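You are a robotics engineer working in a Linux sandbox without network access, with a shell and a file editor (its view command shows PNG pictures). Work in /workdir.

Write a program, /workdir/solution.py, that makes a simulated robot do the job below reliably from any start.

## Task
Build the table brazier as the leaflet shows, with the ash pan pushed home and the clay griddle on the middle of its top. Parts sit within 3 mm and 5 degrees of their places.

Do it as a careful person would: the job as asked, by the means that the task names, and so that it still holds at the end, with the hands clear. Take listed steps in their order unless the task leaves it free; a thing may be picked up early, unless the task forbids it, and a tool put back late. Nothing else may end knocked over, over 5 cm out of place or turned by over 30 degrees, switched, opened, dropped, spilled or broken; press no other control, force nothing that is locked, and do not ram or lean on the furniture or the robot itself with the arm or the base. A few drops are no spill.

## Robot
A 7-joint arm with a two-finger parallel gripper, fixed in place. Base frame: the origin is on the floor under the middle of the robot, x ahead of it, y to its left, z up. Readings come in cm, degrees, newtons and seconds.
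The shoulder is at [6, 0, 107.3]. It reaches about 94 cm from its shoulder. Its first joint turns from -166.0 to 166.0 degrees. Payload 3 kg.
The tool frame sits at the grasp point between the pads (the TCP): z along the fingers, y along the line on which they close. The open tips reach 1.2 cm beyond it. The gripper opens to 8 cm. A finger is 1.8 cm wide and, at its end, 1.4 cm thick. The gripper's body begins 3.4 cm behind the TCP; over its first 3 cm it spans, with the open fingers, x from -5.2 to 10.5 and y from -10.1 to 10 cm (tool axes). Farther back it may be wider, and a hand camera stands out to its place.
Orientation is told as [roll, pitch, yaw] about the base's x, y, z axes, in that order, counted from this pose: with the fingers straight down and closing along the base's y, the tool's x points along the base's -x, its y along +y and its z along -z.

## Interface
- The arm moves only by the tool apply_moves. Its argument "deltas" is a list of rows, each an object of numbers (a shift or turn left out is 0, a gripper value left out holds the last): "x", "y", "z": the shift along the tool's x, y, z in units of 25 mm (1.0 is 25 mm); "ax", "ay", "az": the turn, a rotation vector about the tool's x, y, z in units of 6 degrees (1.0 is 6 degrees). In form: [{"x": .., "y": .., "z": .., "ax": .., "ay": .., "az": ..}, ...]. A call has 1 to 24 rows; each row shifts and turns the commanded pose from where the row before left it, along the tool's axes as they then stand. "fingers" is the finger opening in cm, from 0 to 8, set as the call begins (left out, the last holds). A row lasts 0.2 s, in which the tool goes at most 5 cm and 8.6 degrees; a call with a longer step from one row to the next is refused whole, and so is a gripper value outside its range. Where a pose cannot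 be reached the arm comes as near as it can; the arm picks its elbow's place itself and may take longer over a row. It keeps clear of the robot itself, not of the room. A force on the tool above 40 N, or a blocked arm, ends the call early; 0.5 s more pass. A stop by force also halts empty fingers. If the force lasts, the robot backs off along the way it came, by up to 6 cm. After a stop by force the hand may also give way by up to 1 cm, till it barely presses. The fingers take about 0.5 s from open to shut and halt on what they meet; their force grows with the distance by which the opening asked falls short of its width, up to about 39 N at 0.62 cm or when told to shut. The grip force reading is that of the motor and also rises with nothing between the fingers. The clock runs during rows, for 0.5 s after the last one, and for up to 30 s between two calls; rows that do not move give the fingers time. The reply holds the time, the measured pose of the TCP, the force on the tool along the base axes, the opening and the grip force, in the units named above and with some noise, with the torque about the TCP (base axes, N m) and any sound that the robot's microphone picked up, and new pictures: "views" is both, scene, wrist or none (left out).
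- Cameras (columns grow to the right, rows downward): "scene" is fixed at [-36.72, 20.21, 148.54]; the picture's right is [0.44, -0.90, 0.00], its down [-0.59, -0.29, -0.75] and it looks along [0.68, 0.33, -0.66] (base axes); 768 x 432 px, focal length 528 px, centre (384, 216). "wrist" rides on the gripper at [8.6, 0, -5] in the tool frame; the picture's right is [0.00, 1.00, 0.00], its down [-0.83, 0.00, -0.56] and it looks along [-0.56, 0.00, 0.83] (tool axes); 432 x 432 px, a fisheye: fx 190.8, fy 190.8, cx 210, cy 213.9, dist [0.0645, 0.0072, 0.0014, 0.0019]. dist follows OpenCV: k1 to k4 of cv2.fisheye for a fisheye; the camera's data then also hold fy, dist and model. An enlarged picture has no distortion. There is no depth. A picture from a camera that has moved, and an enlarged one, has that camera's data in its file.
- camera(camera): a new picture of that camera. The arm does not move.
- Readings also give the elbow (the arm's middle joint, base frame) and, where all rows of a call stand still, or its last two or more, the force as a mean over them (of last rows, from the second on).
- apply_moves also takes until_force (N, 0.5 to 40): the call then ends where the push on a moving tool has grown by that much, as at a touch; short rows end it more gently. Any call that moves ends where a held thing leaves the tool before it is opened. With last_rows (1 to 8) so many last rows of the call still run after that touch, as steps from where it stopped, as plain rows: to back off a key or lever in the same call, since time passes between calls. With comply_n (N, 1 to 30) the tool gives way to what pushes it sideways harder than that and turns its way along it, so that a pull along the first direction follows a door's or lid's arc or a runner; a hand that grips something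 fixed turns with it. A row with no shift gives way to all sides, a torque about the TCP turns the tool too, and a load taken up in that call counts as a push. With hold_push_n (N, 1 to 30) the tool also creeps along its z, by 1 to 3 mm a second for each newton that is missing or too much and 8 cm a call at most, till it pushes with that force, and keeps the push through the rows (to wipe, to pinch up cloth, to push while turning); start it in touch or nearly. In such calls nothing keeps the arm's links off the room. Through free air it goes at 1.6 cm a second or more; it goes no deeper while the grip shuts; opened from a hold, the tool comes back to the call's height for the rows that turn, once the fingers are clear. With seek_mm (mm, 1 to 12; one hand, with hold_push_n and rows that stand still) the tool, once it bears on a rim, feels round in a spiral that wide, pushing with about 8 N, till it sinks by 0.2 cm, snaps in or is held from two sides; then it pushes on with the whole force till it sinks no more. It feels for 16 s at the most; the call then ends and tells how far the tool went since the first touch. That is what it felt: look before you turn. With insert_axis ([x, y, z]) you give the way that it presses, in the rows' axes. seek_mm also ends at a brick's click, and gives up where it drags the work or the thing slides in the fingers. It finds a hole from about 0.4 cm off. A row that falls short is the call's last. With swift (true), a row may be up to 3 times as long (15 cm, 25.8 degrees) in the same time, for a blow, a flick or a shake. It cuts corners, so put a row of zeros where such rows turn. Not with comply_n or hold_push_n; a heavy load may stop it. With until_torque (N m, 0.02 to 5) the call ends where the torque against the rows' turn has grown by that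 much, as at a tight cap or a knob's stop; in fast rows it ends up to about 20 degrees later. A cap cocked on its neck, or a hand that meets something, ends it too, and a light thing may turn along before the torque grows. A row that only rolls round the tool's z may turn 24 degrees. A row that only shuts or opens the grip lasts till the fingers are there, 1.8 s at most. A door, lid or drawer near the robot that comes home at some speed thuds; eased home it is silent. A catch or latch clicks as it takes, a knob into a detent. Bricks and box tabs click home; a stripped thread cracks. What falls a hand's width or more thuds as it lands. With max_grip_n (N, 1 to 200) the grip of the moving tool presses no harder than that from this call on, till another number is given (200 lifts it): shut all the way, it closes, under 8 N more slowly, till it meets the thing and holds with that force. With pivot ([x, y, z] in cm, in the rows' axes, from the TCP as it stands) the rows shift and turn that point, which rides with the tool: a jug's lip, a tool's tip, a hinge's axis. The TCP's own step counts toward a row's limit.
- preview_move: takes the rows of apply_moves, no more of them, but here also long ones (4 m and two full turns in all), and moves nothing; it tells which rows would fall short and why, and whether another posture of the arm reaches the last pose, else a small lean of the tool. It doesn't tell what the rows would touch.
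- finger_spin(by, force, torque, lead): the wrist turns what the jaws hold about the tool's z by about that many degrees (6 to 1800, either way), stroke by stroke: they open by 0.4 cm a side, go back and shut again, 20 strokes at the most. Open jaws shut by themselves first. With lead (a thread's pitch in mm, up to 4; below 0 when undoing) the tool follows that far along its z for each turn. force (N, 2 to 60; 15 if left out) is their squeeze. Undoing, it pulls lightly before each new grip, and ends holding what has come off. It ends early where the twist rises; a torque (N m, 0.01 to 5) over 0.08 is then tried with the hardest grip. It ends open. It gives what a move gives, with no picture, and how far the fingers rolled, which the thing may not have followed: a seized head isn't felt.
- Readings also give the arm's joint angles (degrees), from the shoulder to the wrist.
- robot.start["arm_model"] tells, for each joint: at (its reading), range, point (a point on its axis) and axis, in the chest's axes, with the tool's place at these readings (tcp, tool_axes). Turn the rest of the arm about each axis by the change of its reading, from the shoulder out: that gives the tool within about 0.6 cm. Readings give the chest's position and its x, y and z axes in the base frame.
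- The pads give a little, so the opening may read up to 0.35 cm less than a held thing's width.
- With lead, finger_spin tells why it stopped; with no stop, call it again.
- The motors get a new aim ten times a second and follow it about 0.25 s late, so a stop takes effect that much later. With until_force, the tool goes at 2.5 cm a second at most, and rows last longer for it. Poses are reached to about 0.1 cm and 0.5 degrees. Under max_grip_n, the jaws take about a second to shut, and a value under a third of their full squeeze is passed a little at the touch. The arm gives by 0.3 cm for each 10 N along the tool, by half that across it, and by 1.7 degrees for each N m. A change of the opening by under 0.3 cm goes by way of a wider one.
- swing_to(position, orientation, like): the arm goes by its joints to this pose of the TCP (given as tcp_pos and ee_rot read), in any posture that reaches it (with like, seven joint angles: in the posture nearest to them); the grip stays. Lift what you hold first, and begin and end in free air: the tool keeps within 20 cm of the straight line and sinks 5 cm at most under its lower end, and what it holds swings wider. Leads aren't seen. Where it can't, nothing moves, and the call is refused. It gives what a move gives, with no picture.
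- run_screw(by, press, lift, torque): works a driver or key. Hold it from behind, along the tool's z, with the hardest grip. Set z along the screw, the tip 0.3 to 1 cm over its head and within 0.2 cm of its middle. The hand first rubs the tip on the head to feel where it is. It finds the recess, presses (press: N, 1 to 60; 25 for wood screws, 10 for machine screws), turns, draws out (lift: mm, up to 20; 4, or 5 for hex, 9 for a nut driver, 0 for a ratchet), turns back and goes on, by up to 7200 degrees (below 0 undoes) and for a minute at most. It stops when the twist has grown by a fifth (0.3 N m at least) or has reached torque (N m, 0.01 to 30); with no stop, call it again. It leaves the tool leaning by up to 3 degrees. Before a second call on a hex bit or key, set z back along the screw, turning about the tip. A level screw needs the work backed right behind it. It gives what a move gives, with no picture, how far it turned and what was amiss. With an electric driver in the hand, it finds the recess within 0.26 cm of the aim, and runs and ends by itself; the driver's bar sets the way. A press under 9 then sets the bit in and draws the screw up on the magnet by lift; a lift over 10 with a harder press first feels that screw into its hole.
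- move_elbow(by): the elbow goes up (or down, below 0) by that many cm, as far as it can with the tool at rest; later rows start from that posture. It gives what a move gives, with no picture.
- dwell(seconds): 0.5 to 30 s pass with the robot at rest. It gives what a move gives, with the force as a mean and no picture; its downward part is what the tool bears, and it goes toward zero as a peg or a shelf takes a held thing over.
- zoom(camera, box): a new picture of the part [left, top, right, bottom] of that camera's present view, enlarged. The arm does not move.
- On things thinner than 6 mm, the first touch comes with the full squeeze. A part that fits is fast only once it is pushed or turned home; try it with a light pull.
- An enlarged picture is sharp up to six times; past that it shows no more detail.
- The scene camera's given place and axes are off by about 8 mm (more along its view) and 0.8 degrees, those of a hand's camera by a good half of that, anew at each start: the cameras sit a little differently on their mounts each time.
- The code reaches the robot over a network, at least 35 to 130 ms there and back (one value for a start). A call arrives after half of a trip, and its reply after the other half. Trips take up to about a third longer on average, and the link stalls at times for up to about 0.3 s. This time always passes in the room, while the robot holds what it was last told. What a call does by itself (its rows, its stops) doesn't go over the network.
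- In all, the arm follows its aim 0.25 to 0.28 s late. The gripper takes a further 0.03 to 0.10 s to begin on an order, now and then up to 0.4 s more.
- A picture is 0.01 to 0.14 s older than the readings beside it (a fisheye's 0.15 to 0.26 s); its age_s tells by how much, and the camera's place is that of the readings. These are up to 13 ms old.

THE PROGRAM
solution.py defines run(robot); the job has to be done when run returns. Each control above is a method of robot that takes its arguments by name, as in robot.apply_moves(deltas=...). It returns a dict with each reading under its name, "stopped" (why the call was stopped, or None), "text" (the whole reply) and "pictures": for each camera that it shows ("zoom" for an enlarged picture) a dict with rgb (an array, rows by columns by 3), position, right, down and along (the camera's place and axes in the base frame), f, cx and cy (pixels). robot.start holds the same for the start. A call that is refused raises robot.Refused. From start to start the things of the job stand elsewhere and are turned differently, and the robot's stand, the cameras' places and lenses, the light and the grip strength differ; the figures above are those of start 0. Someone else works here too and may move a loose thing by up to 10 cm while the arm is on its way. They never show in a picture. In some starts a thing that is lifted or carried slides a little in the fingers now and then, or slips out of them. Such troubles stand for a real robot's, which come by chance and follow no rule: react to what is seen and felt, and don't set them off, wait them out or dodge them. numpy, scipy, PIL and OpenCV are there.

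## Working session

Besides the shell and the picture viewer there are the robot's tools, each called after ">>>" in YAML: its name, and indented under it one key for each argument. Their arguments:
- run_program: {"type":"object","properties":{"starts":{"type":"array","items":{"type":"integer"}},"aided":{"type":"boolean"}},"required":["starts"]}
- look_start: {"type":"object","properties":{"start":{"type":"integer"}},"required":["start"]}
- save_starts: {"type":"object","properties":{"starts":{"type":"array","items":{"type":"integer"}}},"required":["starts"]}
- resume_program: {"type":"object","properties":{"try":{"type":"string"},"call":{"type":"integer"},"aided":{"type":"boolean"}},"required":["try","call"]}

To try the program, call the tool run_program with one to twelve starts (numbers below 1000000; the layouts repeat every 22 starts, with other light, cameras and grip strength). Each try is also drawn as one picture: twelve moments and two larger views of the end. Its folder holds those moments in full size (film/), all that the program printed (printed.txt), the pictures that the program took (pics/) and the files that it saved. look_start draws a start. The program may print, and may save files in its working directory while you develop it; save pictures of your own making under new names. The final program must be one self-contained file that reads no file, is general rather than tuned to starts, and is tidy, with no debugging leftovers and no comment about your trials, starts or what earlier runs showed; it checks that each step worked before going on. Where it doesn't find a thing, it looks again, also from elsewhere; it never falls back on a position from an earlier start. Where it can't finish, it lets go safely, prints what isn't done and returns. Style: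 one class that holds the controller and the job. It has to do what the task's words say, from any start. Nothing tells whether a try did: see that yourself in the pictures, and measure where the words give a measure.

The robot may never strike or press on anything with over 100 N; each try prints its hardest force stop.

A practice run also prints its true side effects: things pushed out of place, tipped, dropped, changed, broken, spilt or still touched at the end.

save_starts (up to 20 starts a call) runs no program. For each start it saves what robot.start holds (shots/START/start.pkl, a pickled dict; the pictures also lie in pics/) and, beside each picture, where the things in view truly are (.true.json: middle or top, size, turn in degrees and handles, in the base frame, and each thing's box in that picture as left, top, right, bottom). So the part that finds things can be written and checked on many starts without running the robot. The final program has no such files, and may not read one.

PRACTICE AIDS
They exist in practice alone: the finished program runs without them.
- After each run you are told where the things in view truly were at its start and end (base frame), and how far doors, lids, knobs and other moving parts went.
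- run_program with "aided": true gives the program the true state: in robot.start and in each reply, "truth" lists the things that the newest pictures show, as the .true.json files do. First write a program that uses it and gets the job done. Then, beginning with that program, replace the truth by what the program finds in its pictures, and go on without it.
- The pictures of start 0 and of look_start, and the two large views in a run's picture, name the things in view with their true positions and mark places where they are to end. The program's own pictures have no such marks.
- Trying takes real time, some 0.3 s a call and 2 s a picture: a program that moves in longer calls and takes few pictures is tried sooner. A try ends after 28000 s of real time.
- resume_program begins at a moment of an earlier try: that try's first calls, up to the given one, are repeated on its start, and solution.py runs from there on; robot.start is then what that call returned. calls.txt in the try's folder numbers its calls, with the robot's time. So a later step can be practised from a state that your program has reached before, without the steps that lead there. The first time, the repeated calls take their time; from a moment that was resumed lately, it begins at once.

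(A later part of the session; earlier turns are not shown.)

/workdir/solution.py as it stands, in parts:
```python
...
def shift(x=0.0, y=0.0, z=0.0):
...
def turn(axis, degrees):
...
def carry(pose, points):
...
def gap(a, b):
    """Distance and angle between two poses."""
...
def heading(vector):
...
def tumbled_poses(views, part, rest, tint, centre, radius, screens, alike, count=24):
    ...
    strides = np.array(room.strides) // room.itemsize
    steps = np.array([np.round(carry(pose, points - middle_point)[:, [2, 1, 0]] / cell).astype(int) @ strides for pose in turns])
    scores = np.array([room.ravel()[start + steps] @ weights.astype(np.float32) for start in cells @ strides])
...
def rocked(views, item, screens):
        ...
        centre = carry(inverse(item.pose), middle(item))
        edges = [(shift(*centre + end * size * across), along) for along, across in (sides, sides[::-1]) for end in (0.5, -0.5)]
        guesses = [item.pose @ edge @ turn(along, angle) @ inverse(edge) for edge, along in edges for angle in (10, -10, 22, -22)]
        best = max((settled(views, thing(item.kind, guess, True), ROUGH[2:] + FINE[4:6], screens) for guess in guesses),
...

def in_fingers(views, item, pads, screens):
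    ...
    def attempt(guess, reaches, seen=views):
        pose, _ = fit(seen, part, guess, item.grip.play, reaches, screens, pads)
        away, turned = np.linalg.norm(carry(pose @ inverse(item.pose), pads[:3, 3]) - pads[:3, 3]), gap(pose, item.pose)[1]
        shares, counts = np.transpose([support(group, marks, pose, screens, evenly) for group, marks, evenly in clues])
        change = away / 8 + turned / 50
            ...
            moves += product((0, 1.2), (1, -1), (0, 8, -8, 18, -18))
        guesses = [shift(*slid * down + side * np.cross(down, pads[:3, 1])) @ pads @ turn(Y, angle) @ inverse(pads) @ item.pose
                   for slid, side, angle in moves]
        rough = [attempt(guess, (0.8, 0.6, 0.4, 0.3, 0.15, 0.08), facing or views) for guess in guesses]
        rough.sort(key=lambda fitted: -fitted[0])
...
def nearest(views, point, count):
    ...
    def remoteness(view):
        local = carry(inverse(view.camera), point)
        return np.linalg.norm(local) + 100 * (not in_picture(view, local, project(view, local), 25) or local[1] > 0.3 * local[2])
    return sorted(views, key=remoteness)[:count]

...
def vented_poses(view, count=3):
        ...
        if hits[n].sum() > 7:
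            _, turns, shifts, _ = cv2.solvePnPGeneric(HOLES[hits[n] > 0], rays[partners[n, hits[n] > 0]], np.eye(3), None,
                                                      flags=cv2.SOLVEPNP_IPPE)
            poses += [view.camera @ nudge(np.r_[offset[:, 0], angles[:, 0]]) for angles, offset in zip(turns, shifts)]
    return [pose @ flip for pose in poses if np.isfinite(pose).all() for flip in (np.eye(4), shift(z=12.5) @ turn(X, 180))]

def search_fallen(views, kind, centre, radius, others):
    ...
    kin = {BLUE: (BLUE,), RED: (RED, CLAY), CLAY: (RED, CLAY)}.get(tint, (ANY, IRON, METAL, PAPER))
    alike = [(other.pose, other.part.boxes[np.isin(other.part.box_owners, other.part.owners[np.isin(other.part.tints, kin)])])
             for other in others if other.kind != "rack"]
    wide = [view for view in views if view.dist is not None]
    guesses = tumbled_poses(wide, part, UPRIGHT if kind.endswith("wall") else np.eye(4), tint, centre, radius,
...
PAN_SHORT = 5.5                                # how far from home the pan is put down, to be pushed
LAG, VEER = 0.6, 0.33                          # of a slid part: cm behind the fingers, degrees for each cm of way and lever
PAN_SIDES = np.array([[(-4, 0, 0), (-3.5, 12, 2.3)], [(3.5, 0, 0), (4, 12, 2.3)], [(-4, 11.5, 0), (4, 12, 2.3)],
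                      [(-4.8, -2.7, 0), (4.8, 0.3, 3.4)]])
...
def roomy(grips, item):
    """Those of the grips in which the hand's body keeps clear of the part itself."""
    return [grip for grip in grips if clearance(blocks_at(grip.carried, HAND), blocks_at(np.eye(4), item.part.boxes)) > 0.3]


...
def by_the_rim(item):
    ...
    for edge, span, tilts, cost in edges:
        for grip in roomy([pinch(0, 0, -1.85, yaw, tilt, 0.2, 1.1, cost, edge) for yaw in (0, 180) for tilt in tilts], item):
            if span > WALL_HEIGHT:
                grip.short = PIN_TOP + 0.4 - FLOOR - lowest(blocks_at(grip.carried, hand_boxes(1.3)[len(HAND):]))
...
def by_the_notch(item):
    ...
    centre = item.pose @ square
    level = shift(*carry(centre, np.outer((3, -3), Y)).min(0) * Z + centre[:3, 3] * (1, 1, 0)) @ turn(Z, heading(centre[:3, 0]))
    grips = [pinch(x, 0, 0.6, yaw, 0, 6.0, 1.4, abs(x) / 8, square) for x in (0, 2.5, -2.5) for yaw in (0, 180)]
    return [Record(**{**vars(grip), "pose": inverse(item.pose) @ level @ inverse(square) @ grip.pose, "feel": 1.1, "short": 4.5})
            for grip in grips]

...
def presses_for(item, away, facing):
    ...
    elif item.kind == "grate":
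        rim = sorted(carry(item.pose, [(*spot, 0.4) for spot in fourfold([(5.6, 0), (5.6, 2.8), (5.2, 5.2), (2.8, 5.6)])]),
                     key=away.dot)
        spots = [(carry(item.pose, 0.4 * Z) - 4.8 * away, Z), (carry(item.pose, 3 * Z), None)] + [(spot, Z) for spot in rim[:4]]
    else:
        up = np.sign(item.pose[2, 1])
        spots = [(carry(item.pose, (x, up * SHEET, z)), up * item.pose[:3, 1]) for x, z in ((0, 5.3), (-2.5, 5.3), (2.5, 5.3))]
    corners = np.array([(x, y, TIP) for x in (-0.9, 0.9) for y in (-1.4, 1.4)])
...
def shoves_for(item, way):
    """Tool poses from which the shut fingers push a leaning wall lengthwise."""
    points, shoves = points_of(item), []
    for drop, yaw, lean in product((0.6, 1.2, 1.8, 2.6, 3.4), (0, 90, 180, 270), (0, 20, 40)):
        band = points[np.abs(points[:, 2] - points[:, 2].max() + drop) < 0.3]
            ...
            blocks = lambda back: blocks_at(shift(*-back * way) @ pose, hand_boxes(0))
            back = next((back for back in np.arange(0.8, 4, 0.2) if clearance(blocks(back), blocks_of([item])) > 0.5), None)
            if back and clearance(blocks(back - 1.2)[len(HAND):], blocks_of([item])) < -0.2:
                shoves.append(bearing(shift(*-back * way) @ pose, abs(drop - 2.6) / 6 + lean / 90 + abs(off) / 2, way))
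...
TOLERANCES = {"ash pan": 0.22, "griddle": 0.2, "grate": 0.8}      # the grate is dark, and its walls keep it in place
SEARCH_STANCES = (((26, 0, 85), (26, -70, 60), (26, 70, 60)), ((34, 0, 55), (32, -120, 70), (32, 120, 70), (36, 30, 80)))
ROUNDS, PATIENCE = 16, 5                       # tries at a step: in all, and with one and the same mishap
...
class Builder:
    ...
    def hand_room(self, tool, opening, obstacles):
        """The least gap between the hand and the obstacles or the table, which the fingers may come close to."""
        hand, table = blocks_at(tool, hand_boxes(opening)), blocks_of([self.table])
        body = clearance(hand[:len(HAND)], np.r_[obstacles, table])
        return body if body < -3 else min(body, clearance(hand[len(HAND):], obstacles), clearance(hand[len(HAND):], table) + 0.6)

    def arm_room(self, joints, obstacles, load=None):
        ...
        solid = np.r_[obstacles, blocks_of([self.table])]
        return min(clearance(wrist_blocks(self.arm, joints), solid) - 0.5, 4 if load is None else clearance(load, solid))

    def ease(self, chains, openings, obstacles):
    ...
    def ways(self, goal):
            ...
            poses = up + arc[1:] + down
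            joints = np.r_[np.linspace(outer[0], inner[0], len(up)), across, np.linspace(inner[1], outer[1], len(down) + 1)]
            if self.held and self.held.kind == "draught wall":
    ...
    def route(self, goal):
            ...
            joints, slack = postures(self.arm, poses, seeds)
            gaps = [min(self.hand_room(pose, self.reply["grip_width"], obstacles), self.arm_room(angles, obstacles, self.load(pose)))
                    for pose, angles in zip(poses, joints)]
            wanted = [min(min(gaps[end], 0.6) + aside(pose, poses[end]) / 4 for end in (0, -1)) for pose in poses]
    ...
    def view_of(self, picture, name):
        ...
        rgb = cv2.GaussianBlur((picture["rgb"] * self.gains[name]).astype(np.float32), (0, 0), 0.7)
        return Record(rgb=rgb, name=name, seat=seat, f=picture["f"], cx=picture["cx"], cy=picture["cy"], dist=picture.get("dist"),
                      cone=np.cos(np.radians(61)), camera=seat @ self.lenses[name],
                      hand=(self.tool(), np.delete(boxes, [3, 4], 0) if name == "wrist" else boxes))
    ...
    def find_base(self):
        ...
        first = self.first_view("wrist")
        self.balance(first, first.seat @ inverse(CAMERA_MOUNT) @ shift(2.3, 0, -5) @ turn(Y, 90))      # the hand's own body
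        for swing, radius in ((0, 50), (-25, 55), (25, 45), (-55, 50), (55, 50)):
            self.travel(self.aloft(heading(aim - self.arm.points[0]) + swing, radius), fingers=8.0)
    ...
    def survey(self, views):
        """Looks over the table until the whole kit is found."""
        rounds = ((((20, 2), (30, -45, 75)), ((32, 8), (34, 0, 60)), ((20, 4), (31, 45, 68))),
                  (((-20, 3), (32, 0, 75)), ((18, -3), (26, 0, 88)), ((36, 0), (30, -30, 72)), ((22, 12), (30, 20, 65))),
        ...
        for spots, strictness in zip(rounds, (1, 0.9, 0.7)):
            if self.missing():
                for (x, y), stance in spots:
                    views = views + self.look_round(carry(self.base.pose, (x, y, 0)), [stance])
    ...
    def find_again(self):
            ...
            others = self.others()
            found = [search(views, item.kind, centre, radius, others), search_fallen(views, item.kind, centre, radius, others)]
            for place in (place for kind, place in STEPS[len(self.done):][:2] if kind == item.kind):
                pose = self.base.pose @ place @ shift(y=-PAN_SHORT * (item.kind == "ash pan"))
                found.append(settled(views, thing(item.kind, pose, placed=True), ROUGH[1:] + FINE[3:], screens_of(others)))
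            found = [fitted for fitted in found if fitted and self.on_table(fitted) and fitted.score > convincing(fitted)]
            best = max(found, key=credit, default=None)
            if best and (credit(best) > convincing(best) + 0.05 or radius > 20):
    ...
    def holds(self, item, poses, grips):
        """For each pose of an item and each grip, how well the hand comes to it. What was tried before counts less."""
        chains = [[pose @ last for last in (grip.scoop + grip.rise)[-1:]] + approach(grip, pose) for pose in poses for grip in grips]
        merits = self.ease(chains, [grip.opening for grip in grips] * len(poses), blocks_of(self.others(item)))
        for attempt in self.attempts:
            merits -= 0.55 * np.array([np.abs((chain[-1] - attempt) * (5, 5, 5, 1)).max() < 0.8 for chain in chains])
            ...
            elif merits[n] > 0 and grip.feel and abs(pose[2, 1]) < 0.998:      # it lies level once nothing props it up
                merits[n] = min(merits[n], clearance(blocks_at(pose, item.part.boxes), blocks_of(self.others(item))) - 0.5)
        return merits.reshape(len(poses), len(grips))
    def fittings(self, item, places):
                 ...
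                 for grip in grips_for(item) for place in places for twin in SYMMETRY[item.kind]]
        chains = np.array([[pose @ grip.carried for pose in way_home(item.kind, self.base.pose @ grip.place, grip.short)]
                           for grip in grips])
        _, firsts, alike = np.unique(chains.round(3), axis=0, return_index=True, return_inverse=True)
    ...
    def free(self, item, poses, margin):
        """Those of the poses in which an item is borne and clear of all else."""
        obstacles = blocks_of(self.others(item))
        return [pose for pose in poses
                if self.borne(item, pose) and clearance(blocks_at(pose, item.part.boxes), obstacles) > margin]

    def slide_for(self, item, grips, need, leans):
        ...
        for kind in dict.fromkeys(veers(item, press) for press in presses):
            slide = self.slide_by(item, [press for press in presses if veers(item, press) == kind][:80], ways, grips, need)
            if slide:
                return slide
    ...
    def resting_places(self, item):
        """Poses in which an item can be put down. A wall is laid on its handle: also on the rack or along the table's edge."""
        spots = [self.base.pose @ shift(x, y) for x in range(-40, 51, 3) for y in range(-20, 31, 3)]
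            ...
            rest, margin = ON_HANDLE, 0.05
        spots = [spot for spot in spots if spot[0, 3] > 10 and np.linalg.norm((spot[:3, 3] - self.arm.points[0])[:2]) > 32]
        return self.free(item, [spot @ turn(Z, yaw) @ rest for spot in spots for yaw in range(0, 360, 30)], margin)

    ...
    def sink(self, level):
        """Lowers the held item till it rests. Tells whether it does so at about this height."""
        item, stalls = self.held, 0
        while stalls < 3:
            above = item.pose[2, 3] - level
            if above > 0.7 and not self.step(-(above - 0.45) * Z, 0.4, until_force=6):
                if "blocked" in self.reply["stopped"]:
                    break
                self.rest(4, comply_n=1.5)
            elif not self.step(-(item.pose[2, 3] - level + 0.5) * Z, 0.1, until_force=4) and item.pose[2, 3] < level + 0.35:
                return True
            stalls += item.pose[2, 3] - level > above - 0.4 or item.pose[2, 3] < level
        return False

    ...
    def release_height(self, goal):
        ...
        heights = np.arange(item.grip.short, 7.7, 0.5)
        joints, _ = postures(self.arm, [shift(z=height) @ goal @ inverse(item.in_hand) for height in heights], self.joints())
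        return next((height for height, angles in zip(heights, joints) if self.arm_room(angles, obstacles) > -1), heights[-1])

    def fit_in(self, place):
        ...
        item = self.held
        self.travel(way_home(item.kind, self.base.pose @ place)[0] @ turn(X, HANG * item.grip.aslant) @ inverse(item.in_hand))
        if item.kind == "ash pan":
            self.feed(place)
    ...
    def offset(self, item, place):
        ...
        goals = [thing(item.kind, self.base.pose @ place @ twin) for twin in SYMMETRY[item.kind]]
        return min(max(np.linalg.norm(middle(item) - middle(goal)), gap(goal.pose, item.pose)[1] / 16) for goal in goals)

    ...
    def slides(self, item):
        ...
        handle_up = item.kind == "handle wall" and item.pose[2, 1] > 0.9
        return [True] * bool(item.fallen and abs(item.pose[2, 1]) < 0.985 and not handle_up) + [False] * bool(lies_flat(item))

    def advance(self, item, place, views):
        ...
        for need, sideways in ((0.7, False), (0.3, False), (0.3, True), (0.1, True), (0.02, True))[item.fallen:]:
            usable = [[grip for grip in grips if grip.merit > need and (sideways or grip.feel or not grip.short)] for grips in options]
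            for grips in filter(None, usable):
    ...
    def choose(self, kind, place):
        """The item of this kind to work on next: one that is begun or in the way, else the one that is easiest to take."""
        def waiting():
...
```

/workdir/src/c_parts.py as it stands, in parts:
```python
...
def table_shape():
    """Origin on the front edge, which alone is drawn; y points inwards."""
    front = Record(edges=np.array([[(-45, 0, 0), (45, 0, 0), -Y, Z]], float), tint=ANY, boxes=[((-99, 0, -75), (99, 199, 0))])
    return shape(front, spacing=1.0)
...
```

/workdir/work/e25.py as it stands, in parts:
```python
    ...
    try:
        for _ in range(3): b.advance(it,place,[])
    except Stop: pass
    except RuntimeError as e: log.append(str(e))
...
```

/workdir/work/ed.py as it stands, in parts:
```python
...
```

```bash
cd /workdir/work; cat > e33.py <<'E'
from ed import *
def brk(f,before,after,indent):
    sub(f,before+' '+after,before+'\n'+' '*indent+after)
brk('c','float), tint=ANY,','boxes=[((-99',19)
brk('d','.astype(int) @ strides','for pose in turns])',22)
brk('f','edges = [(shift(*centre + end * size * across), along)','for along, across',17)
brk('f','@ inverse(edge)','for edge, along in edges',19)
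sub('f','''        away, turned = np.linalg.norm(carry(pose @ inverse(item.pose), pads[:3, 3]) - pads[:3, 3]), gap(pose, item.pose)[1]
''','''        away, turned = gap(pose @ inverse(item.pose) @ pads, pads)
''')
sub('f','''        guesses = [shift(*slid * down + side * np.cross(down, pads[:3, 1])) @ pads @ turn(Y, angle) @ inverse(pads) @ item.pose
''','''        across, seat = np.cross(down, pads[:3, 1]), inverse(pads) @ item.pose
        guesses = [shift(*slid * down + side * across) @ pads @ turn(Y, angle) @ seat
''')
sub('f','''@ seat
                   for slid, side, angle in moves]''','@ seat for slid, side, angle in moves]')
sub('f','''        return np.linalg.norm(local) + 100 * (not in_picture(view, local, project(view, local), 25) or local[1] > 0.3 * local[2])
''','''        shown = in_picture(view, local, project(view, local), 25) and local[1] <= 0.3 * local[2]
        return np.linalg.norm(local) + 100 * (not shown)
''')
sub('f','''rays[partners[n, hits[n] > 0]], np.eye(3), None,
                                                      flags''','''rays[partners[n, hits[n] > 0]],
                                                      np.eye(3), None, flags''')
brk('f','if np.isfinite(pose).all()','for flip in',12)
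sub('f','''    alike = [(other.pose, other.part.boxes[np.isin(other.part.box_owners, other.part.owners[np.isin(other.part.tints, kin)])])
             for other in others if other.kind != "rack"]
''','''
    def akin(solid):
        return solid.boxes[np.isin(solid.box_owners, solid.owners[np.isin(solid.tints, kin)])]

    alike = [(other.pose, akin(other.part)) for other in others if other.kind != "rack"]
''')
sub('g','''LAG, VEER = 0.6, 0.33                          # of a slid part: cm behind the fingers, degrees for each cm of way and lever
''','''LAG = 0.6                                      # how far a slid part stays behind the fingers
VEER = 0.33                                    # degrees that it turns, for each cm of way and of lever
''')
sub('g','''    return [grip for grip in grips if clearance(blocks_at(grip.carried, HAND), blocks_at(np.eye(4), item.part.boxes)) > 0.3]
''','''    solid = blocks_at(np.eye(4), item.part.boxes)
    return [grip for grip in grips if clearance(blocks_at(grip.carried, HAND), solid) > 0.3]
''')
sub('g','''        for grip in roomy([pinch(0, 0, -1.85, yaw, tilt, 0.2, 1.1, cost, edge) for yaw in (0, 180) for tilt in tilts], item):
''','''        pinches = [pinch(0, 0, -1.85, yaw, tilt, 0.2, 1.1, cost, edge) for yaw in (0, 180) for tilt in tilts]
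        for grip in roomy(pinches, item):
''')
sub('g','''    level = shift(*carry(centre, np.outer((3, -3), Y)).min(0) * Z + centre[:3, 3] * (1, 1, 0)) @ turn(Z, heading(centre[:3, 0]))
''','''    level = shift(*centre[:2, 3], carry(centre, (3 * Y, -3 * Y))[:, 2].min()) @ turn(Z, heading(centre[:3, 0]))
    levelled = inverse(item.pose) @ level @ inverse(square)
''')
sub('g','''"pose": inverse(item.pose) @ level @ inverse(square) @ grip.pose, "feel": 1.1, "short": 4.5})
            for grip in grips]''','''"pose": levelled @ grip.pose, "feel": 1.1, "short": 4.5}) for grip in grips]''')
sub('g','''        rim = sorted(carry(item.pose, [(*spot, 0.4) for spot in fourfold([(5.6, 0), (5.6, 2.8), (5.2, 5.2), (2.8, 5.6)])]),
                     key=away.dot)
        spots = [(carry(item.pose, 0.4 * Z) - 4.8 * away, Z), (carry(item.pose, 3 * Z), None)] + [(spot, Z) for spot in rim[:4]]
''','''        rim = [(*spot, 0.4) for spot in fourfold([(5.6, 0), (5.6, 2.8), (5.2, 5.2), (2.8, 5.6)])]
        spots = [(carry(item.pose, 0.4 * Z) - 4.8 * away, Z), (carry(item.pose, 3 * Z), None)]
        spots += [(spot, Z) for spot in sorted(carry(item.pose, rim), key=away.dot)[:4]]
''')
sub('g','''(x, up * SHEET, z)), up * item.pose[:3, 1]) for x, z in ((0, 5.3), (-2.5, 5.3), (2.5, 5.3))]''','''(x, up * SHEET, 5.3)), up * item.pose[:3, 1]) for x in (0, -2.5, 2.5)]''')
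sub('g','''    points, shoves = points_of(item), []
''','''    points, solid, shoves = points_of(item), blocks_of([item]), []
''')
sub('g','clearance(blocks(back), blocks_of([item]))','clearance(blocks(back), solid)')
sub('g','[len(HAND):], blocks_of([item]))','[len(HAND):], solid)')
brk('h','(26, 70, 60)),','((34, 0, 55)',18)
sub('h','''        hand, table = blocks_at(tool, hand_boxes(opening)), blocks_of([self.table])
        body = clearance(hand[:len(HAND)], np.r_[obstacles, table])
        return body if body < -3 else min(body, clearance(hand[len(HAND):], obstacles), clearance(hand[len(HAND):], table) + 0.6)
''','''        body, fingers = np.split(blocks_at(tool, hand_boxes(opening)), [len(HAND)])
        table = blocks_of([self.table])
        room = clearance(body, np.r_[obstacles, table])
        return room if room < -3 else min(room, clearance(fingers, obstacles), clearance(fingers, table) + 0.6)
''')
sub('h','''        return min(clearance(wrist_blocks(self.arm, joints), solid) - 0.5, 4 if load is None else clearance(load, solid))
''','''        room = clearance(wrist_blocks(self.arm, joints), solid) - 0.5
        return room if load is None else min(room, clearance(load, solid))
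''')
brk('h','len(up)), across,','np.linspace(inner[1]',27)
sub('h','''obstacles), self.arm_room(angles, obstacles, self.load(pose)))
                    for pose''','''obstacles),
                        self.arm_room(angles, obstacles, self.load(pose))) for pose''')
sub('i','''cy=picture["cy"], dist=picture.get("dist"),
                      cone''','''cy=picture["cy"],
                      dist=picture.get("dist"), cone''')
sub('i','''        self.balance(first, first.seat @ inverse(CAMERA_MOUNT) @ shift(2.3, 0, -5) @ turn(Y, 90))      # the hand's own body
''','''        hand_face = first.seat @ inverse(CAMERA_MOUNT) @ shift(2.3, 0, -5) @ turn(Y, 90)
        self.balance(first, hand_face)
''')
cut('i','        rounds = ((((20, 2)','            if self.missing():','''        for spots, strictness in zip(SURVEYS, (1, 0.9, 0.7)):
''')
sub('i','for (x, y), stance in spots:','for x, y, *stance in spots:')
sub('h','SEARCH_STANCES = ','''# A stance is the camera's distance, azimuth and elevation; in a survey it follows the point looked at, from the base.
SURVEYS = (((20, 2, 30, -45, 75), (32, 8, 34, 0, 60), (20, 4, 31, 45, 68)),
           ((-20, 3, 32, 0, 75), (18, -3, 26, 0, 88), (36, 0, 30, -30, 72), (22, 12, 30, 20, 65)),
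           ((-22, 8, 28, 40, 65), (0, 12, 27, -60, 75), (20, -4, 27, -70, 60), (38, 0, 28, 40, 65)))
SEARCH_STANCES = ''')
sub('i','''            found = [search(views, item.kind, centre, radius, others), search_fallen(views, item.kind, centre, radius, others)]
''','''            found = [seek(views, item.kind, centre, radius, others) for seek in (search, search_fallen)]
''')
sub('i','''                found.append(settled(views, thing(item.kind, pose, placed=True), ROUGH[1:] + FINE[3:], screens_of(others)))
            found = [fitted for fitted in found if fitted and self.on_table(fitted) and fitted.score > convincing(fitted)]
''','''                built_in = thing(item.kind, pose, placed=True)
                found.append(settled(views, built_in, ROUGH[1:] + FINE[3:], screens_of(others)))
            found = [find for find in found if find and self.on_table(find) and find.score > convincing(find)]
''')
brk('j','+ approach(grip, pose)','for pose in poses for grip in grips]',18)
sub('j','''        merits = self.ease(chains, [grip.opening for grip in grips] * len(poses), blocks_of(self.others(item)))
''','''        obstacles = blocks_of(self.others(item))
        merits = self.ease(chains, [grip.opening for grip in grips] * len(poses), obstacles)
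''')
sub('j','clearance(blocks_at(pose, item.part.boxes), blocks_of(self.others(item))) - 0.5','clearance(blocks_at(pose, item.part.boxes), obstacles) - 0.5')
sub('j','''        chains = np.array([[pose @ grip.carried for pose in way_home(item.kind, self.base.pose @ grip.place, grip.short)]
                           for grip in grips])''','''        chains = np.array([way_home(item.kind, self.base.pose @ grip.place, grip.short) @ grip.carried
                           for grip in grips])''')
sub('j','''            slide = self.slide_by(item, [press for press in presses if veers(item, press) == kind][:80], ways, grips, need)
''','''            alike = [press for press in presses if veers(item, press) == kind]
            slide = self.slide_by(item, alike[:80], ways, grips, need)
''')
sub('j','A wall is laid on its handle: also on the rack or along the table\'s edge.','A wall is laid on its handle, also on the rack or at the edge.')
sub('j','''        spots = [spot for spot in spots if spot[0, 3] > 10 and np.linalg.norm((spot[:3, 3] - self.arm.points[0])[:2]) > 32]
''','''        shoulder = self.arm.points[0]
        spots = [spot for spot in spots if spot[0, 3] > 10 and np.linalg.norm(spot[:2, 3] - shoulder[:2]) > 32]
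''')
sub('k','''            for _ in range(3):
                if wall and 0.15''','''            for _ in range(3 if wall else 0):
                if 0.15''')
sub('k','''            elif not self.step(-(item.pose[2, 3] - level + 0.5) * Z, 0.1, until_force=4) and item.pose[2, 3] < level + 0.35:
                return True
            stalls += item.pose[2, 3] - level > above - 0.4 or item.pose[2, 3] < level
''','''            elif not self.step(-(height() + 0.5) * Z, 0.1, until_force=4) and height() < 0.35:
                return True
            stalls += not 0 <= height() <= above - 0.4
''')
sub('k','''        item, stalls = self.held, 0
        while stalls < 3:
            above = item.pose[2, 3] - level
''','''        item, stalls = self.held, 0

        def height():
            return item.pose[2, 3] - level

        while stalls < 3:
            above = height()
''')
sub('k','''        joints, _ = postures(self.arm, [shift(z=height) @ goal @ inverse(item.in_hand) for height in heights], self.joints())
        return next((height for height, angles in zip(heights, joints) if self.arm_room(angles, obstacles) > -1), heights[-1])
''','''        joints, _ = postures(self.arm, [shift(z=z) @ goal @ inverse(item.in_hand) for z in heights], self.joints())
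        return next((z for z, angles in zip(heights, joints) if self.arm_room(angles, obstacles) > -1), heights[-1])
''')
sub('k','''        self.travel(way_home(item.kind, self.base.pose @ place)[0] @ turn(X, HANG * item.grip.aslant) @ inverse(item.in_hand))
''','''        start = way_home(item.kind, self.base.pose @ place)[0] @ turn(X, HANG * item.grip.aslant)
        self.travel(start @ inverse(item.in_hand))
''')
brk('l','gap(goal.pose, item.pose)[1] / 16)','for goal in goals)',19)
sub('l','''        return [True] * bool(item.fallen and abs(item.pose[2, 1]) < 0.985 and not handle_up) + [False] * bool(lies_flat(item))
''','''        leans = item.fallen and abs(item.pose[2, 1]) < 0.985 and not handle_up
        return [True] * bool(leans) + [False] * bool(lies_flat(item))
''')
brk('l','or not grip.short)]','for grips in options]',22)
sub('l','one that is begun or in the way, else the one that is easiest to take.','one that is begun or in the way, else the easiest to take.')
E
python3 e33.py; awk 'length>120 {printf "%s:%d:%s\n", substr(FILENAME,8,1), FNR, $0}' ../src/*.py; python3 make.py; python3 e25.py 079_start548/state80.pkl 083_start564/state78.pkl 083_start561/state187.pkl; tail -c 200 ../src/b_shape.py | cat -A | tail -4; head -3 ../src/c_parts.py | cat -A; python3 make.py final; python3 - <<'P'
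import re
s=open('/workdir/solution.py').read(); print([s[m.end():m.end()+70] for m in re.finditer(r'\n{4,}',s)]); print(re.findall(r'.*\n{1,2}# -{30}.*|.*\n{3}    .*|.*\S\n    # -{30}.*',s))
P
```

```text
2354 lines
079_start548/state80.pkl [('(-4.11 18.86 2.52 | 104.5 0.0 2.6)', True)]
   2s SLIDE [16.6 -0.   0. ]  at (-3.92 13.77 2.65 | 0.0 5.0 -90.0) TAKE (-0.00 1.70 7.08 | -0.0 60.0 90.0) open 6.8 scoop 46 short 0.0 cost 0.05 merit 1.2
083_start564/state78.pkl [('(7.08 8.88 2.41 | 105.7 0.4 -179.6)', True)]
   2s SLIDE [-2.5  0.7 -0. ]  at (11.77 14.79 2.40 | 0.0 0.0 105.0) TAKE (-0.00 1.90 7.25 | -0.0 60.0 90.0) open 6.8 scoop 62 short 0.0 cost 0.37 merit 0.8
083_start561/state187.pkl [('(36.40 13.00 0.01 | 0.0 0.0 14.8)', True)]
   4s SLIDE [-5.7 -3.3 -0. ]  at (33.45 10.10 1.70 | 0.0 -10.0 30.0) TAKE (-0.03 0.00 2.72 | 0.0 -5.0 0.0) open 3.0 scoop 0 short 0.0 cost 0.08 merit 1.4
tattr(other, name) @ place[:3, :3].T for name in ("tangents", "first", "second")})$
    return Record(**{name: np.concatenate([values, getattr(moved, name)]) for name, values in vars(part).items()})$
$
$
# ---------------------------------------------------------------- the kit$
$
FLOOR, POST_TOP, PIN_TOP = 1.8, 10.9, 11.9     # heights on the base, from the table$
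2235 lines
[]
['\n\n# ---------------------------------------------------------------- poses', '\n\n# ---------------------------------------------------------------- shapes', '\n\n# ---------------------------------------------------------------- the kit', '\n\n# ---------------------------------------------------------------- pictures', '\n\n# ---------------------------------------------------------------- arm and hand', '\n\n# ---------------------------------------------------------------- finding the parts', '\n\n# ---------------------------------------------------------------- grips and places', '\n\n# ---------------------------------------------------------------- the job']
```

```bash
cd /workdir/work && python3 make.py && wc -l ../solution.py && ls ../ | head -30; ls ../tries 2>/dev/null | tail -3
```

```text
2354 lines
2353 ../solution.py
pics
runs
shots
solution.py
src
start0
work
```

>>> run_program:
  starts: [570,571,572,573,574,575,576,577,578,579,580,581]

```text
start 570: the program ran to its end; ended at 655 s after 306 calls; force stops 0; side effects: none; picture: runs/084_start570/film.png
truly, at the start (base frame, cm): pierced wall middle [48.3, 26.9, 79.3], turned -40.0 degrees; handle wall middle [57.8, 36.3, 75.8], turned -34.0 degrees; handle wall middle [45.7, 60.5, 75.5], turned -42.0 degrees; draught wall middle [46.1, 24.4, 79.3], turned -40.0 degrees; ash pan middle [71.6, 23.4, 75.7], turned -63.0 degrees; fire grate middle [80.1, 41.6, 75.5], turned 47.0 degrees; pot frame middle [31.1, 71.1, 75.0], turned -45.0 degrees; clay griddle middle [14.5, 60.7, 75.5], turned 39.0 degrees; brazier base middle [37.2, 46.4, 79.9], turned -45.0 degrees; wall rack middle [50.1, 29.0, 75.1], turned -40.0 degrees
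truly, at the end (base frame, cm): pierced wall middle [42.8, 52.1, 80.3], turned -45.0 degrees; handle wall middle [43.0, 42.6, 80.3], turned -135.0 degrees; handle wall middle [33.5, 52.2, 80.3], turned 45.0 degrees; draught wall middle [33.6, 42.7, 80.3], turned -45.0 degrees; ash pan middle [36.7, 45.9, 77.5], turned -45.0 degrees; fire grate middle [38.2, 47.4, 81.1], turned 135.0 degrees; pot frame middle [38.2, 47.4, 85.9], turned -45.0 degrees; clay griddle middle [38.2, 47.4, 88.5], turned -44.0 degrees; brazier base middle [37.2, 46.4, 79.9], turned -45.0 degrees; wall rack middle [50.1, 29.1, 75.1], turned -40.0 degrees; brazier leaflet middle [61.4, 66.4, 87.3], turned -45.0 degrees
calls 306 t 655.3 real 922 cpu 147

start 571: the program ran to its end; ended at 666 s after 305 calls; force stops 0; side effects: none; picture: runs/084_start571/film.png
truly, at the start (base frame, cm): pierced wall middle [46.0, 46.4, 79.3], turned -2.0 degrees; handle wall middle [47.3, 49.5, 79.3], turned 178.0 degrees; handle wall middle [40.7, 65.5, 75.5], turned -77.0 degrees; draught wall middle [45.9, 43.1, 79.3], turned -2.0 degrees; ash pan middle [64.5, 47.9, 75.7], turned -147.0 degrees; fire grate middle [56.0, 66.6, 75.5], turned 85.0 degrees; pot frame middle [6.6, 67.5, 75.0], turned 0.0 degrees; clay griddle middle [6.1, 45.3, 75.5], turned 44.0 degrees; wall rack middle [46.1, 49.2, 75.1], turned -2.0 degrees
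truly, at the end (base frame, cm): handle wall middle [21.8, 55.6, 80.3], turned 90.0 degrees; draught wall middle [28.6, 49.0, 80.3], turned 0.0 degrees; ash pan middle [28.6, 53.5, 77.5], turned 0.0 degrees; pot frame middle [28.6, 55.6, 85.9], turned 0.0 degrees; clay griddle middle [28.6, 55.6, 88.5], turned 2.0 degrees; brazier base middle [28.5, 54.2, 79.9], turned 0.0 degrees; wall rack middle [46.1, 49.1, 75.1], turned -2.0 degrees; brazier leaflet middle [31.5, 85.4, 87.3], turned 0.0 degrees
calls 305 t 665.8 real 942 cpu 145

start 572: the program ran to its end; ended at 731 s after 348 calls; force stops 0; side effects: none; picture: runs/084_start572/film.png
truly, at the start (base frame, cm): pierced wall middle [43.0, 47.6, 79.3], turned -9.0 degrees; handle wall middle [43.5, 50.8, 79.3], turned -9.0 degrees; handle wall middle [36.1, 67.9, 75.5], turned -96.0 degrees; draught wall middle [42.5, 44.3, 79.3], turned -9.0 degrees; ash pan middle [60.7, 46.4, 75.7], turned -4.0 degrees; fire grate middle [57.2, 72.0, 75.5], turned 166.0 degrees; pot frame middle [1.0, 67.5, 75.0], turned 0.0 degrees; clay griddle middle [2.8, 48.9, 75.5], turned 21.0 degrees; brazier base middle [23.5, 54.1, 79.9], turned 0.0 degrees; wall rack middle [43.5, 50.3, 75.1], turned -9.0 degrees; brazier leaflet middle [26.5, 85.4, 87.3], turned 0.0 degrees
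truly, at the end (base frame, cm): handle wall middle [30.3, 55.6, 80.3], turned -90.0 degrees; draught wall middle [23.5, 48.9, 80.3], turned 0.0 degrees; ash pan middle [23.6, 53.4, 77.5], turned 0.0 degrees; fire grate middle [23.6, 55.5, 81.1], turned -180.0 degrees; pot frame middle [23.5, 55.5, 85.9], turned 0.0 degrees; clay griddle middle [23.5, 55.5, 88.5], turned 1.0 degrees; brazier base middle [23.5, 54.1, 79.9], turned 0.0 degrees; wall rack middle [43.5, 50.3, 75.1], turned -9.0 degrees; brazier leaflet middle [26.5, 85.4, 87.3], turned 0.0 degrees
calls 348 t 731.3 real 951 cpu 142

start 573: the program ran to its end; ended at 601 s after 292 calls; force stops 0; side effects: none; picture: runs/084_start573/film.png
truly, at the start (base frame, cm): pierced wall middle [51.4, 36.1, 79.3], turned -3.0 degrees; handle wall middle [48.0, 56.4, 75.5], turned -115.0 degrees; handle wall middle [51.7, 43.9, 79.3], turned -3.0 degrees; draught wall middle [51.2, 32.7, 79.3], turned -3.0 degrees; ash pan middle [69.6, 36.3, 75.7], turned -6.0 degrees; fire grate middle [67.2, 59.0, 75.5], turned 82.0 degrees; pot frame middle [5.7, 60.2, 75.0], turned -90.0 degrees; clay griddle middle [13.0, 39.0, 75.5], turned 20.0 degrees; brazier base middle [33.5, 44.1, 79.9], turned 0.0 degrees; wall rack middle [51.5, 38.9, 75.1], turned -3.0 degrees
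truly, at the end (base frame, cm): handle wall middle [26.7, 45.6, 80.3], turned 90.0 degrees; handle wall middle [40.3, 45.4, 80.3], turned -90.0 degrees; draught wall middle [33.6, 39.0, 80.3], turned 0.0 degrees; ash pan middle [33.5, 43.4, 77.5], turned 0.0 degrees; fire grate middle [33.6, 45.6, 81.1], turned 0.0 degrees; pot frame middle [33.6, 45.5, 85.9], turned -90.0 degrees; clay griddle middle [33.6, 45.5, 88.5], turned 2.0 degrees; brazier base middle [33.5, 44.1, 79.9], turned 0.0 degrees; wall rack middle [51.5, 38.8, 75.1], turned -2.0 degrees; brazier leaflet middle [36.5, 75.4, 87.3], turned 0.0 degrees
calls 292 t 601.2 real 855 cpu 124

start 574: the program ran to its end; ended at 614 s after 315 calls; force stops 0; side effects: none; picture: runs/084_start574/film.png
truly, at the start (base frame, cm): pierced wall middle [47.3, 40.8, 79.3], turned -4.0 degrees; handle wall middle [44.5, 59.5, 75.5], turned -52.0 degrees; handle wall middle [47.9, 48.6, 79.3], turned -4.0 degrees; draught wall middle [47.0, 37.5, 79.3], turned -4.0 degrees; ash pan middle [63.4, 40.8, 75.7], turned 173.0 degrees; fire grate middle [62.5, 63.8, 75.5], turned 102.0 degrees; pot frame middle [6.0, 62.5, 75.0], turned 0.0 degrees; clay griddle middle [4.9, 42.5, 75.5], turned 106.0 degrees; brazier base middle [28.5, 49.1, 79.9], turned 0.0 degrees; brazier leaflet middle [31.5, 80.4, 87.3], turned 0.0 degrees; ring bracket middle [-16.1, 52.6, 75.7], turned 4.0 degrees; hinge fork middle [-15.7, 42.5, 76.8], turned 0.0 degrees; wall rack middle [47.5, 43.6, 75.1], turned -4.0 degrees
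truly, at the end (base frame, cm): pierced wall middle [28.5, 57.0, 80.3], turned 0.0 degrees; handle wall middle [21.8, 50.5, 80.3], turned 90.0 degrees; handle wall middle [35.3, 50.4, 80.3], turned -90.0 degrees; draught wall middle [28.5, 44.0, 80.3], turned 0.0 degrees; ash pan middle [28.6, 48.4, 77.5], turned 0.0 degrees; fire grate middle [28.6, 50.5, 81.1], turned -180.0 degrees; pot frame middle [28.5, 50.6, 85.9], turned 0.0 degrees; clay griddle middle [28.4, 50.5, 88.5], turned -179.0 degrees; brazier base middle [28.5, 49.1, 79.9], turned 0.0 degrees; wall rack middle [47.5, 43.7, 75.1], turned -4.0 degrees; brazier leaflet middle [31.5, 80.4, 87.3], turned 0.0 degrees
calls 315 t 613.6 real 853 cpu 116

start 575: the program ran to its end; ended at 667 s after 316 calls; force stops 0; side effects: none; picture: runs/084_start575/film.png
truly, at the start (base frame, cm): pierced wall middle [42.1, 42.0, 79.3], turned -4.0 degrees; handle wall middle [42.4, 45.3, 79.3], turned -4.0 degrees; handle wall middle [39.5, 57.3, 75.6], turned -15.0 degrees; draught wall middle [41.9, 38.7, 79.3], turned -4.0 degrees; ash pan middle [59.0, 42.3, 75.7], turned -17.0 degrees; fire grate middle [56.9, 64.8, 75.5], turned -16.0 degrees; pot frame middle [1.0, 62.5, 75.0], turned 0.0 degrees; clay griddle middle [3.0, 44.0, 75.5], turned 20.0 degrees; brazier base middle [23.5, 49.1, 79.9], turned 0.0 degrees; wall rack middle [42.3, 44.8, 75.1], turned -4.0 degrees; brazier leaflet middle [26.5, 80.4, 87.3], turned 0.0 degrees
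truly, at the end (base frame, cm): pierced wall middle [23.4, 57.1, 80.3], turned 0.0 degrees; handle wall middle [30.2, 50.4, 80.3], turned -90.0 degrees; handle wall middle [16.8, 50.5, 80.3], turned 90.0 degrees; draught wall middle [23.5, 44.0, 80.3], turned 0.0 degrees; ash pan middle [23.4, 48.4, 77.5], turned 0.0 degrees; fire grate middle [23.5, 50.5, 81.1], turned 0.0 degrees; pot frame middle [23.5, 50.6, 85.9], turned 0.0 degrees; clay griddle middle [23.4, 50.6, 88.5], turned -1.0 degrees; brazier base middle [23.5, 49.1, 79.9], turned 0.0 degrees; wall rack middle [42.3, 44.6, 75.1], turned -5.0 degrees; brazier leaflet middle [26.5, 80.4, 87.3], turned 0.0 degrees
calls 316 t 666.8 real 896 cpu 131

start 576: the program ran to its end; ended at 561 s after 151 calls; force stops 0; side effects: none; picture: runs/084_start576/film.png
truly, at the start (base frame, cm): pierced wall middle [43.0, 37.2, 79.3], turned 0.0 degrees; handle wall middle [31.1, 58.2, 75.5], turned -168.0 degrees; handle wall middle [42.8, 29.0, 75.8], turned 38.0 degrees; draught wall middle [43.0, 33.9, 79.3], turned 0.0 degrees; ash pan middle [58.5, 41.1, 75.7], turned 0.0 degrees; fire grate middle [56.0, 58.0, 75.5], turned 0.0 degrees; pot frame middle [1.0, 57.5, 75.0], turned 0.0 degrees; clay griddle middle [3.0, 39.0, 75.5], turned 20.0 degrees; wall rack middle [43.0, 40.0, 75.1], turned 0.0 degrees
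truly, at the end (base frame, cm): pierced wall middle [43.0, 37.2, 79.3], turned 0.0 degrees; handle wall middle [31.1, 58.2, 75.5], turned -168.0 degrees; handle wall middle [42.8, 29.0, 75.8], turned 38.0 degrees; draught wall middle [43.0, 33.9, 79.3], turned 0.0 degrees; ash pan middle [58.5, 41.1, 75.7], turned 0.0 degrees; fire grate middle [56.0, 58.0, 75.5], turned 0.0 degrees; pot frame middle [1.0, 57.5, 75.0], turned 0.0 degrees; clay griddle middle [3.0, 39.0, 75.5], turned 20.0 degrees; brazier leaflet middle [26.5, 75.4, 87.3], turned 0.0 degrees; brazier base middle [23.5, 44.1, 79.9], turned 0.0 degrees; wall rack middle [43.0, 40.0, 75.1], turned 0.0 degrees
Not done: pierced wall, handle wall, handle wall, draught wall, ash pan, grate, pot frame, griddle
calls 151 t 561.4 real 1016 cpu 300

start 577: the program ran to its end; ended at 566 s after 275 calls; force stops 0; side effects: none; picture: runs/084_start577/film.png
truly, at the start (base frame, cm): pierced wall middle [58.8, 4.4, 79.3], turned -44.0 degrees; handle wall middle [61.1, 6.7, 79.3], turned -44.0 degrees; handle wall middle [72.7, 18.9, 75.5], turned -99.0 degrees; draught wall middle [56.5, 2.0, 79.3], turned -44.0 degrees; ash pan middle [74.0, -3.1, 75.7], turned -36.0 degrees; fire grate middle [87.8, 8.9, 75.5], turned 143.0 degrees; pot frame middle [44.9, 50.6, 75.0], turned -45.0 degrees; clay griddle middle [33.2, 36.1, 75.5], turned -25.0 degrees; hinge fork middle [15.4, 51.8, 76.8], turned -45.0 degrees; ring bracket middle [22.3, 59.2, 75.7], turned -41.0 degrees; column sleeve middle [9.5, 59.0, 77.7], turned -45.0 degrees; brazier base middle [51.4, 25.2, 79.9], turned -45.0 degrees
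truly, at the end (base frame, cm): handle wall middle [57.1, 21.5, 80.3], turned -135.0 degrees; handle wall middle [47.6, 30.9, 80.3], turned 45.0 degrees; draught wall middle [47.8, 21.5, 80.3], turned -45.0 degrees; ash pan middle [50.9, 24.7, 77.5], turned -45.0 degrees; pot frame middle [52.3, 26.2, 85.9], turned -45.0 degrees; clay griddle middle [52.3, 26.3, 88.5], turned -46.0 degrees; brazier base middle [51.4, 25.2, 79.9], turned -45.0 degrees; brazier leaflet middle [75.6, 45.2, 87.3], turned -45.0 degrees; wall rack middle [60.8, 6.4, 75.1], turned -43.0 degrees
calls 275 t 566.0 real 796 cpu 104

start 578: the program ran to its end; ended at 712 s after 362 calls; force stops 0; side effects: none; picture: runs/084_start578/film.png
truly, at the start (base frame, cm): pierced wall middle [51.8, 37.6, 79.3], turned -7.0 degrees; handle wall middle [65.8, 49.1, 75.5], turned -162.0 degrees; handle wall middle [51.4, 52.6, 75.6], turned 128.0 degrees; draught wall middle [51.4, 34.2, 79.3], turned -7.0 degrees; ash pan middle [70.3, 33.9, 75.7], turned -28.0 degrees; fire grate middle [69.3, 62.4, 75.5], turned 69.0 degrees; pot frame middle [11.0, 57.5, 75.0], turned 0.0 degrees; clay griddle middle [11.5, 38.1, 75.5], turned 166.0 degrees; wall rack middle [52.1, 40.3, 75.1], turned -7.0 degrees; brazier base middle [33.5, 44.1, 79.9], turned 0.0 degrees
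truly, at the end (base frame, cm): handle wall middle [40.5, 45.5, 80.3], turned -90.0 degrees; draught wall middle [33.7, 38.9, 80.3], turned 0.0 degrees; ash pan middle [33.6, 43.3, 77.5], turned 0.0 degrees; fire grate middle [33.5, 45.6, 81.1], turned 0.0 degrees; pot frame middle [33.7, 45.5, 85.9], turned 0.0 degrees; clay griddle middle [33.8, 45.6, 88.5], turned -179.0 degrees; brazier base middle [33.7, 44.2, 79.9], turned 0.0 degrees; wall rack middle [51.9, 40.5, 75.1], turned -5.0 degrees; brazier leaflet middle [36.5, 75.4, 87.3], turned 0.0 degrees
calls 362 t 711.4 real 954 cpu 136

start 579: the program ran to its end; ended at 554 s after 300 calls; force stops 0; side effects: none; picture: runs/084_start579/film.png
truly, at the start (base frame, cm): pierced wall middle [48.1, 34.1, 79.3], turned -2.0 degrees; handle wall middle [45.5, 57.2, 75.5], turned -50.0 degrees; handle wall middle [48.3, 41.9, 79.3], turned -2.0 degrees; draught wall middle [48.0, 30.8, 79.3], turned -2.0 degrees; ash pan middle [63.4, 39.7, 75.7], turned -1.0 degrees; fire grate middle [62.6, 58.2, 75.5], turned 82.0 degrees; pot frame middle [6.0, 57.5, 75.0], turned 0.0 degrees; clay griddle middle [8.0, 39.0, 75.5], turned 20.0 degrees; brazier base middle [28.5, 44.1, 79.9], turned 0.0 degrees; brazier leaflet middle [31.5, 75.4, 87.3], turned 0.0 degrees; wall rack middle [48.2, 36.9, 75.1], turned -2.0 degrees
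truly, at the end (base frame, cm): pierced wall middle [28.5, 52.1, 80.3], turned -1.0 degrees; handle wall middle [35.2, 45.3, 80.3], turned -91.0 degrees; draught wall middle [28.3, 38.9, 80.3], turned -1.0 degrees; ash pan middle [28.4, 43.4, 77.5], turned -1.0 degrees; fire grate middle [28.5, 45.5, 81.1], turned -1.0 degrees; pot frame middle [28.4, 45.5, 85.9], turned -1.0 degrees; clay griddle middle [28.4, 45.5, 88.5], turned 0.0 degrees; brazier base middle [28.4, 44.1, 79.9], turned -1.0 degrees; wall rack middle [48.2, 36.8, 75.1], turned -2.0 degrees; brazier leaflet middle [31.5, 75.4, 87.3], turned 0.0 degrees
calls 300 t 553.8 real 810 cpu 108

start 580: the program ran to its end; ended at 474 s after 191 calls; force stops 0; side effects: none; picture: runs/084_start580/film.png
truly, at the start (base frame, cm): pierced wall middle [46.6, 36.6, 79.3], turned 2.0 degrees; handle wall middle [42.8, 56.7, 75.9], turned 88.0 degrees; handle wall middle [48.7, 52.0, 76.0], turned -111.0 degrees; draught wall middle [46.8, 33.3, 79.3], turned 2.0 degrees; ash pan middle [64.5, 46.7, 75.7], turned 12.0 degrees; fire grate middle [63.3, 64.9, 75.5], turned 92.0 degrees; pot frame middle [6.2, 55.9, 75.0], turned 178.0 degrees; clay griddle middle [8.0, 37.1, 75.5], turned 175.0 degrees; brazier base middle [28.5, 44.1, 79.9], turned 0.0 degrees; wall rack middle [46.5, 39.4, 75.1], turned 2.0 degrees
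truly, at the end (base frame, cm): pierced wall middle [28.6, 52.1, 80.3], turned 0.0 degrees; handle wall middle [42.9, 56.1, 75.7], turned 100.0 degrees; handle wall middle [49.8, 52.7, 75.7], turned -98.0 degrees; draught wall middle [47.2, 32.4, 79.3], turned 1.0 degrees; ash pan middle [64.5, 46.7, 75.7], turned 12.0 degrees; fire grate middle [63.3, 64.9, 75.5], turned 92.0 degrees; pot frame middle [6.2, 55.9, 75.0], turned 178.0 degrees; clay griddle middle [8.0, 37.1, 75.5], turned 175.0 degrees; wall rack middle [47.1, 38.4, 75.1], turned 1.0 degrees; brazier base middle [28.5, 44.1, 79.9], turned 0.0 degrees; brazier leaflet middle [31.5, 75.4, 87.3], turned 0.0 degrees
Not done: handle wall, handle wall, draught wall, ash pan, grate, pot frame, griddle
calls 191 t 474.2 real 735 cpu 156

start 581: the program ran to its end; ended at 590 s after 286 calls; force stops 0; side effects: none; picture: runs/084_start581/film.png
truly, at the start (base frame, cm): pierced wall middle [41.3, 39.5, 79.3], turned 1.0 degrees; handle wall middle [40.9, 59.4, 75.5], turned 157.0 degrees; handle wall middle [41.3, 47.4, 79.3], turned 1.0 degrees; draught wall middle [41.4, 36.2, 79.3], turned 1.0 degrees; ash pan middle [58.5, 45.9, 75.7], turned 10.0 degrees; fire grate middle [59.1, 63.5, 75.5], turned 9.0 degrees; pot frame middle [1.0, 62.5, 75.0], turned 0.0 degrees; clay griddle middle [4.8, 43.1, 75.5], turned 87.0 degrees; hinge fork middle [-20.7, 42.5, 76.8], turned 0.0 degrees; ring bracket middle [-21.1, 52.6, 75.7], turned 4.0 degrees; column sleeve middle [-30.0, 43.5, 77.7], turned 0.0 degrees; brazier base middle [23.5, 49.1, 79.9], turned 0.0 degrees
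truly, at the end (base frame, cm): handle wall middle [16.7, 50.5, 80.3], turned 90.0 degrees; handle wall middle [30.3, 50.5, 80.3], turned -90.0 degrees; draught wall middle [23.6, 44.0, 80.3], turned 0.0 degrees; ash pan middle [23.4, 48.5, 77.5], turned 0.0 degrees; fire grate middle [23.5, 50.6, 81.1], turned 0.0 degrees; pot frame middle [23.4, 50.6, 85.9], turned 0.0 degrees; clay griddle middle [23.4, 50.5, 88.5], turned -179.0 degrees; brazier base middle [23.5, 49.2, 79.9], turned 0.0 degrees; wall rack middle [41.3, 42.2, 75.1], turned 0.0 degrees; brazier leaflet middle [26.5, 80.4, 87.3], turned 0.0 degrees
calls 286 t 589.6 real 838 cpu 121
```

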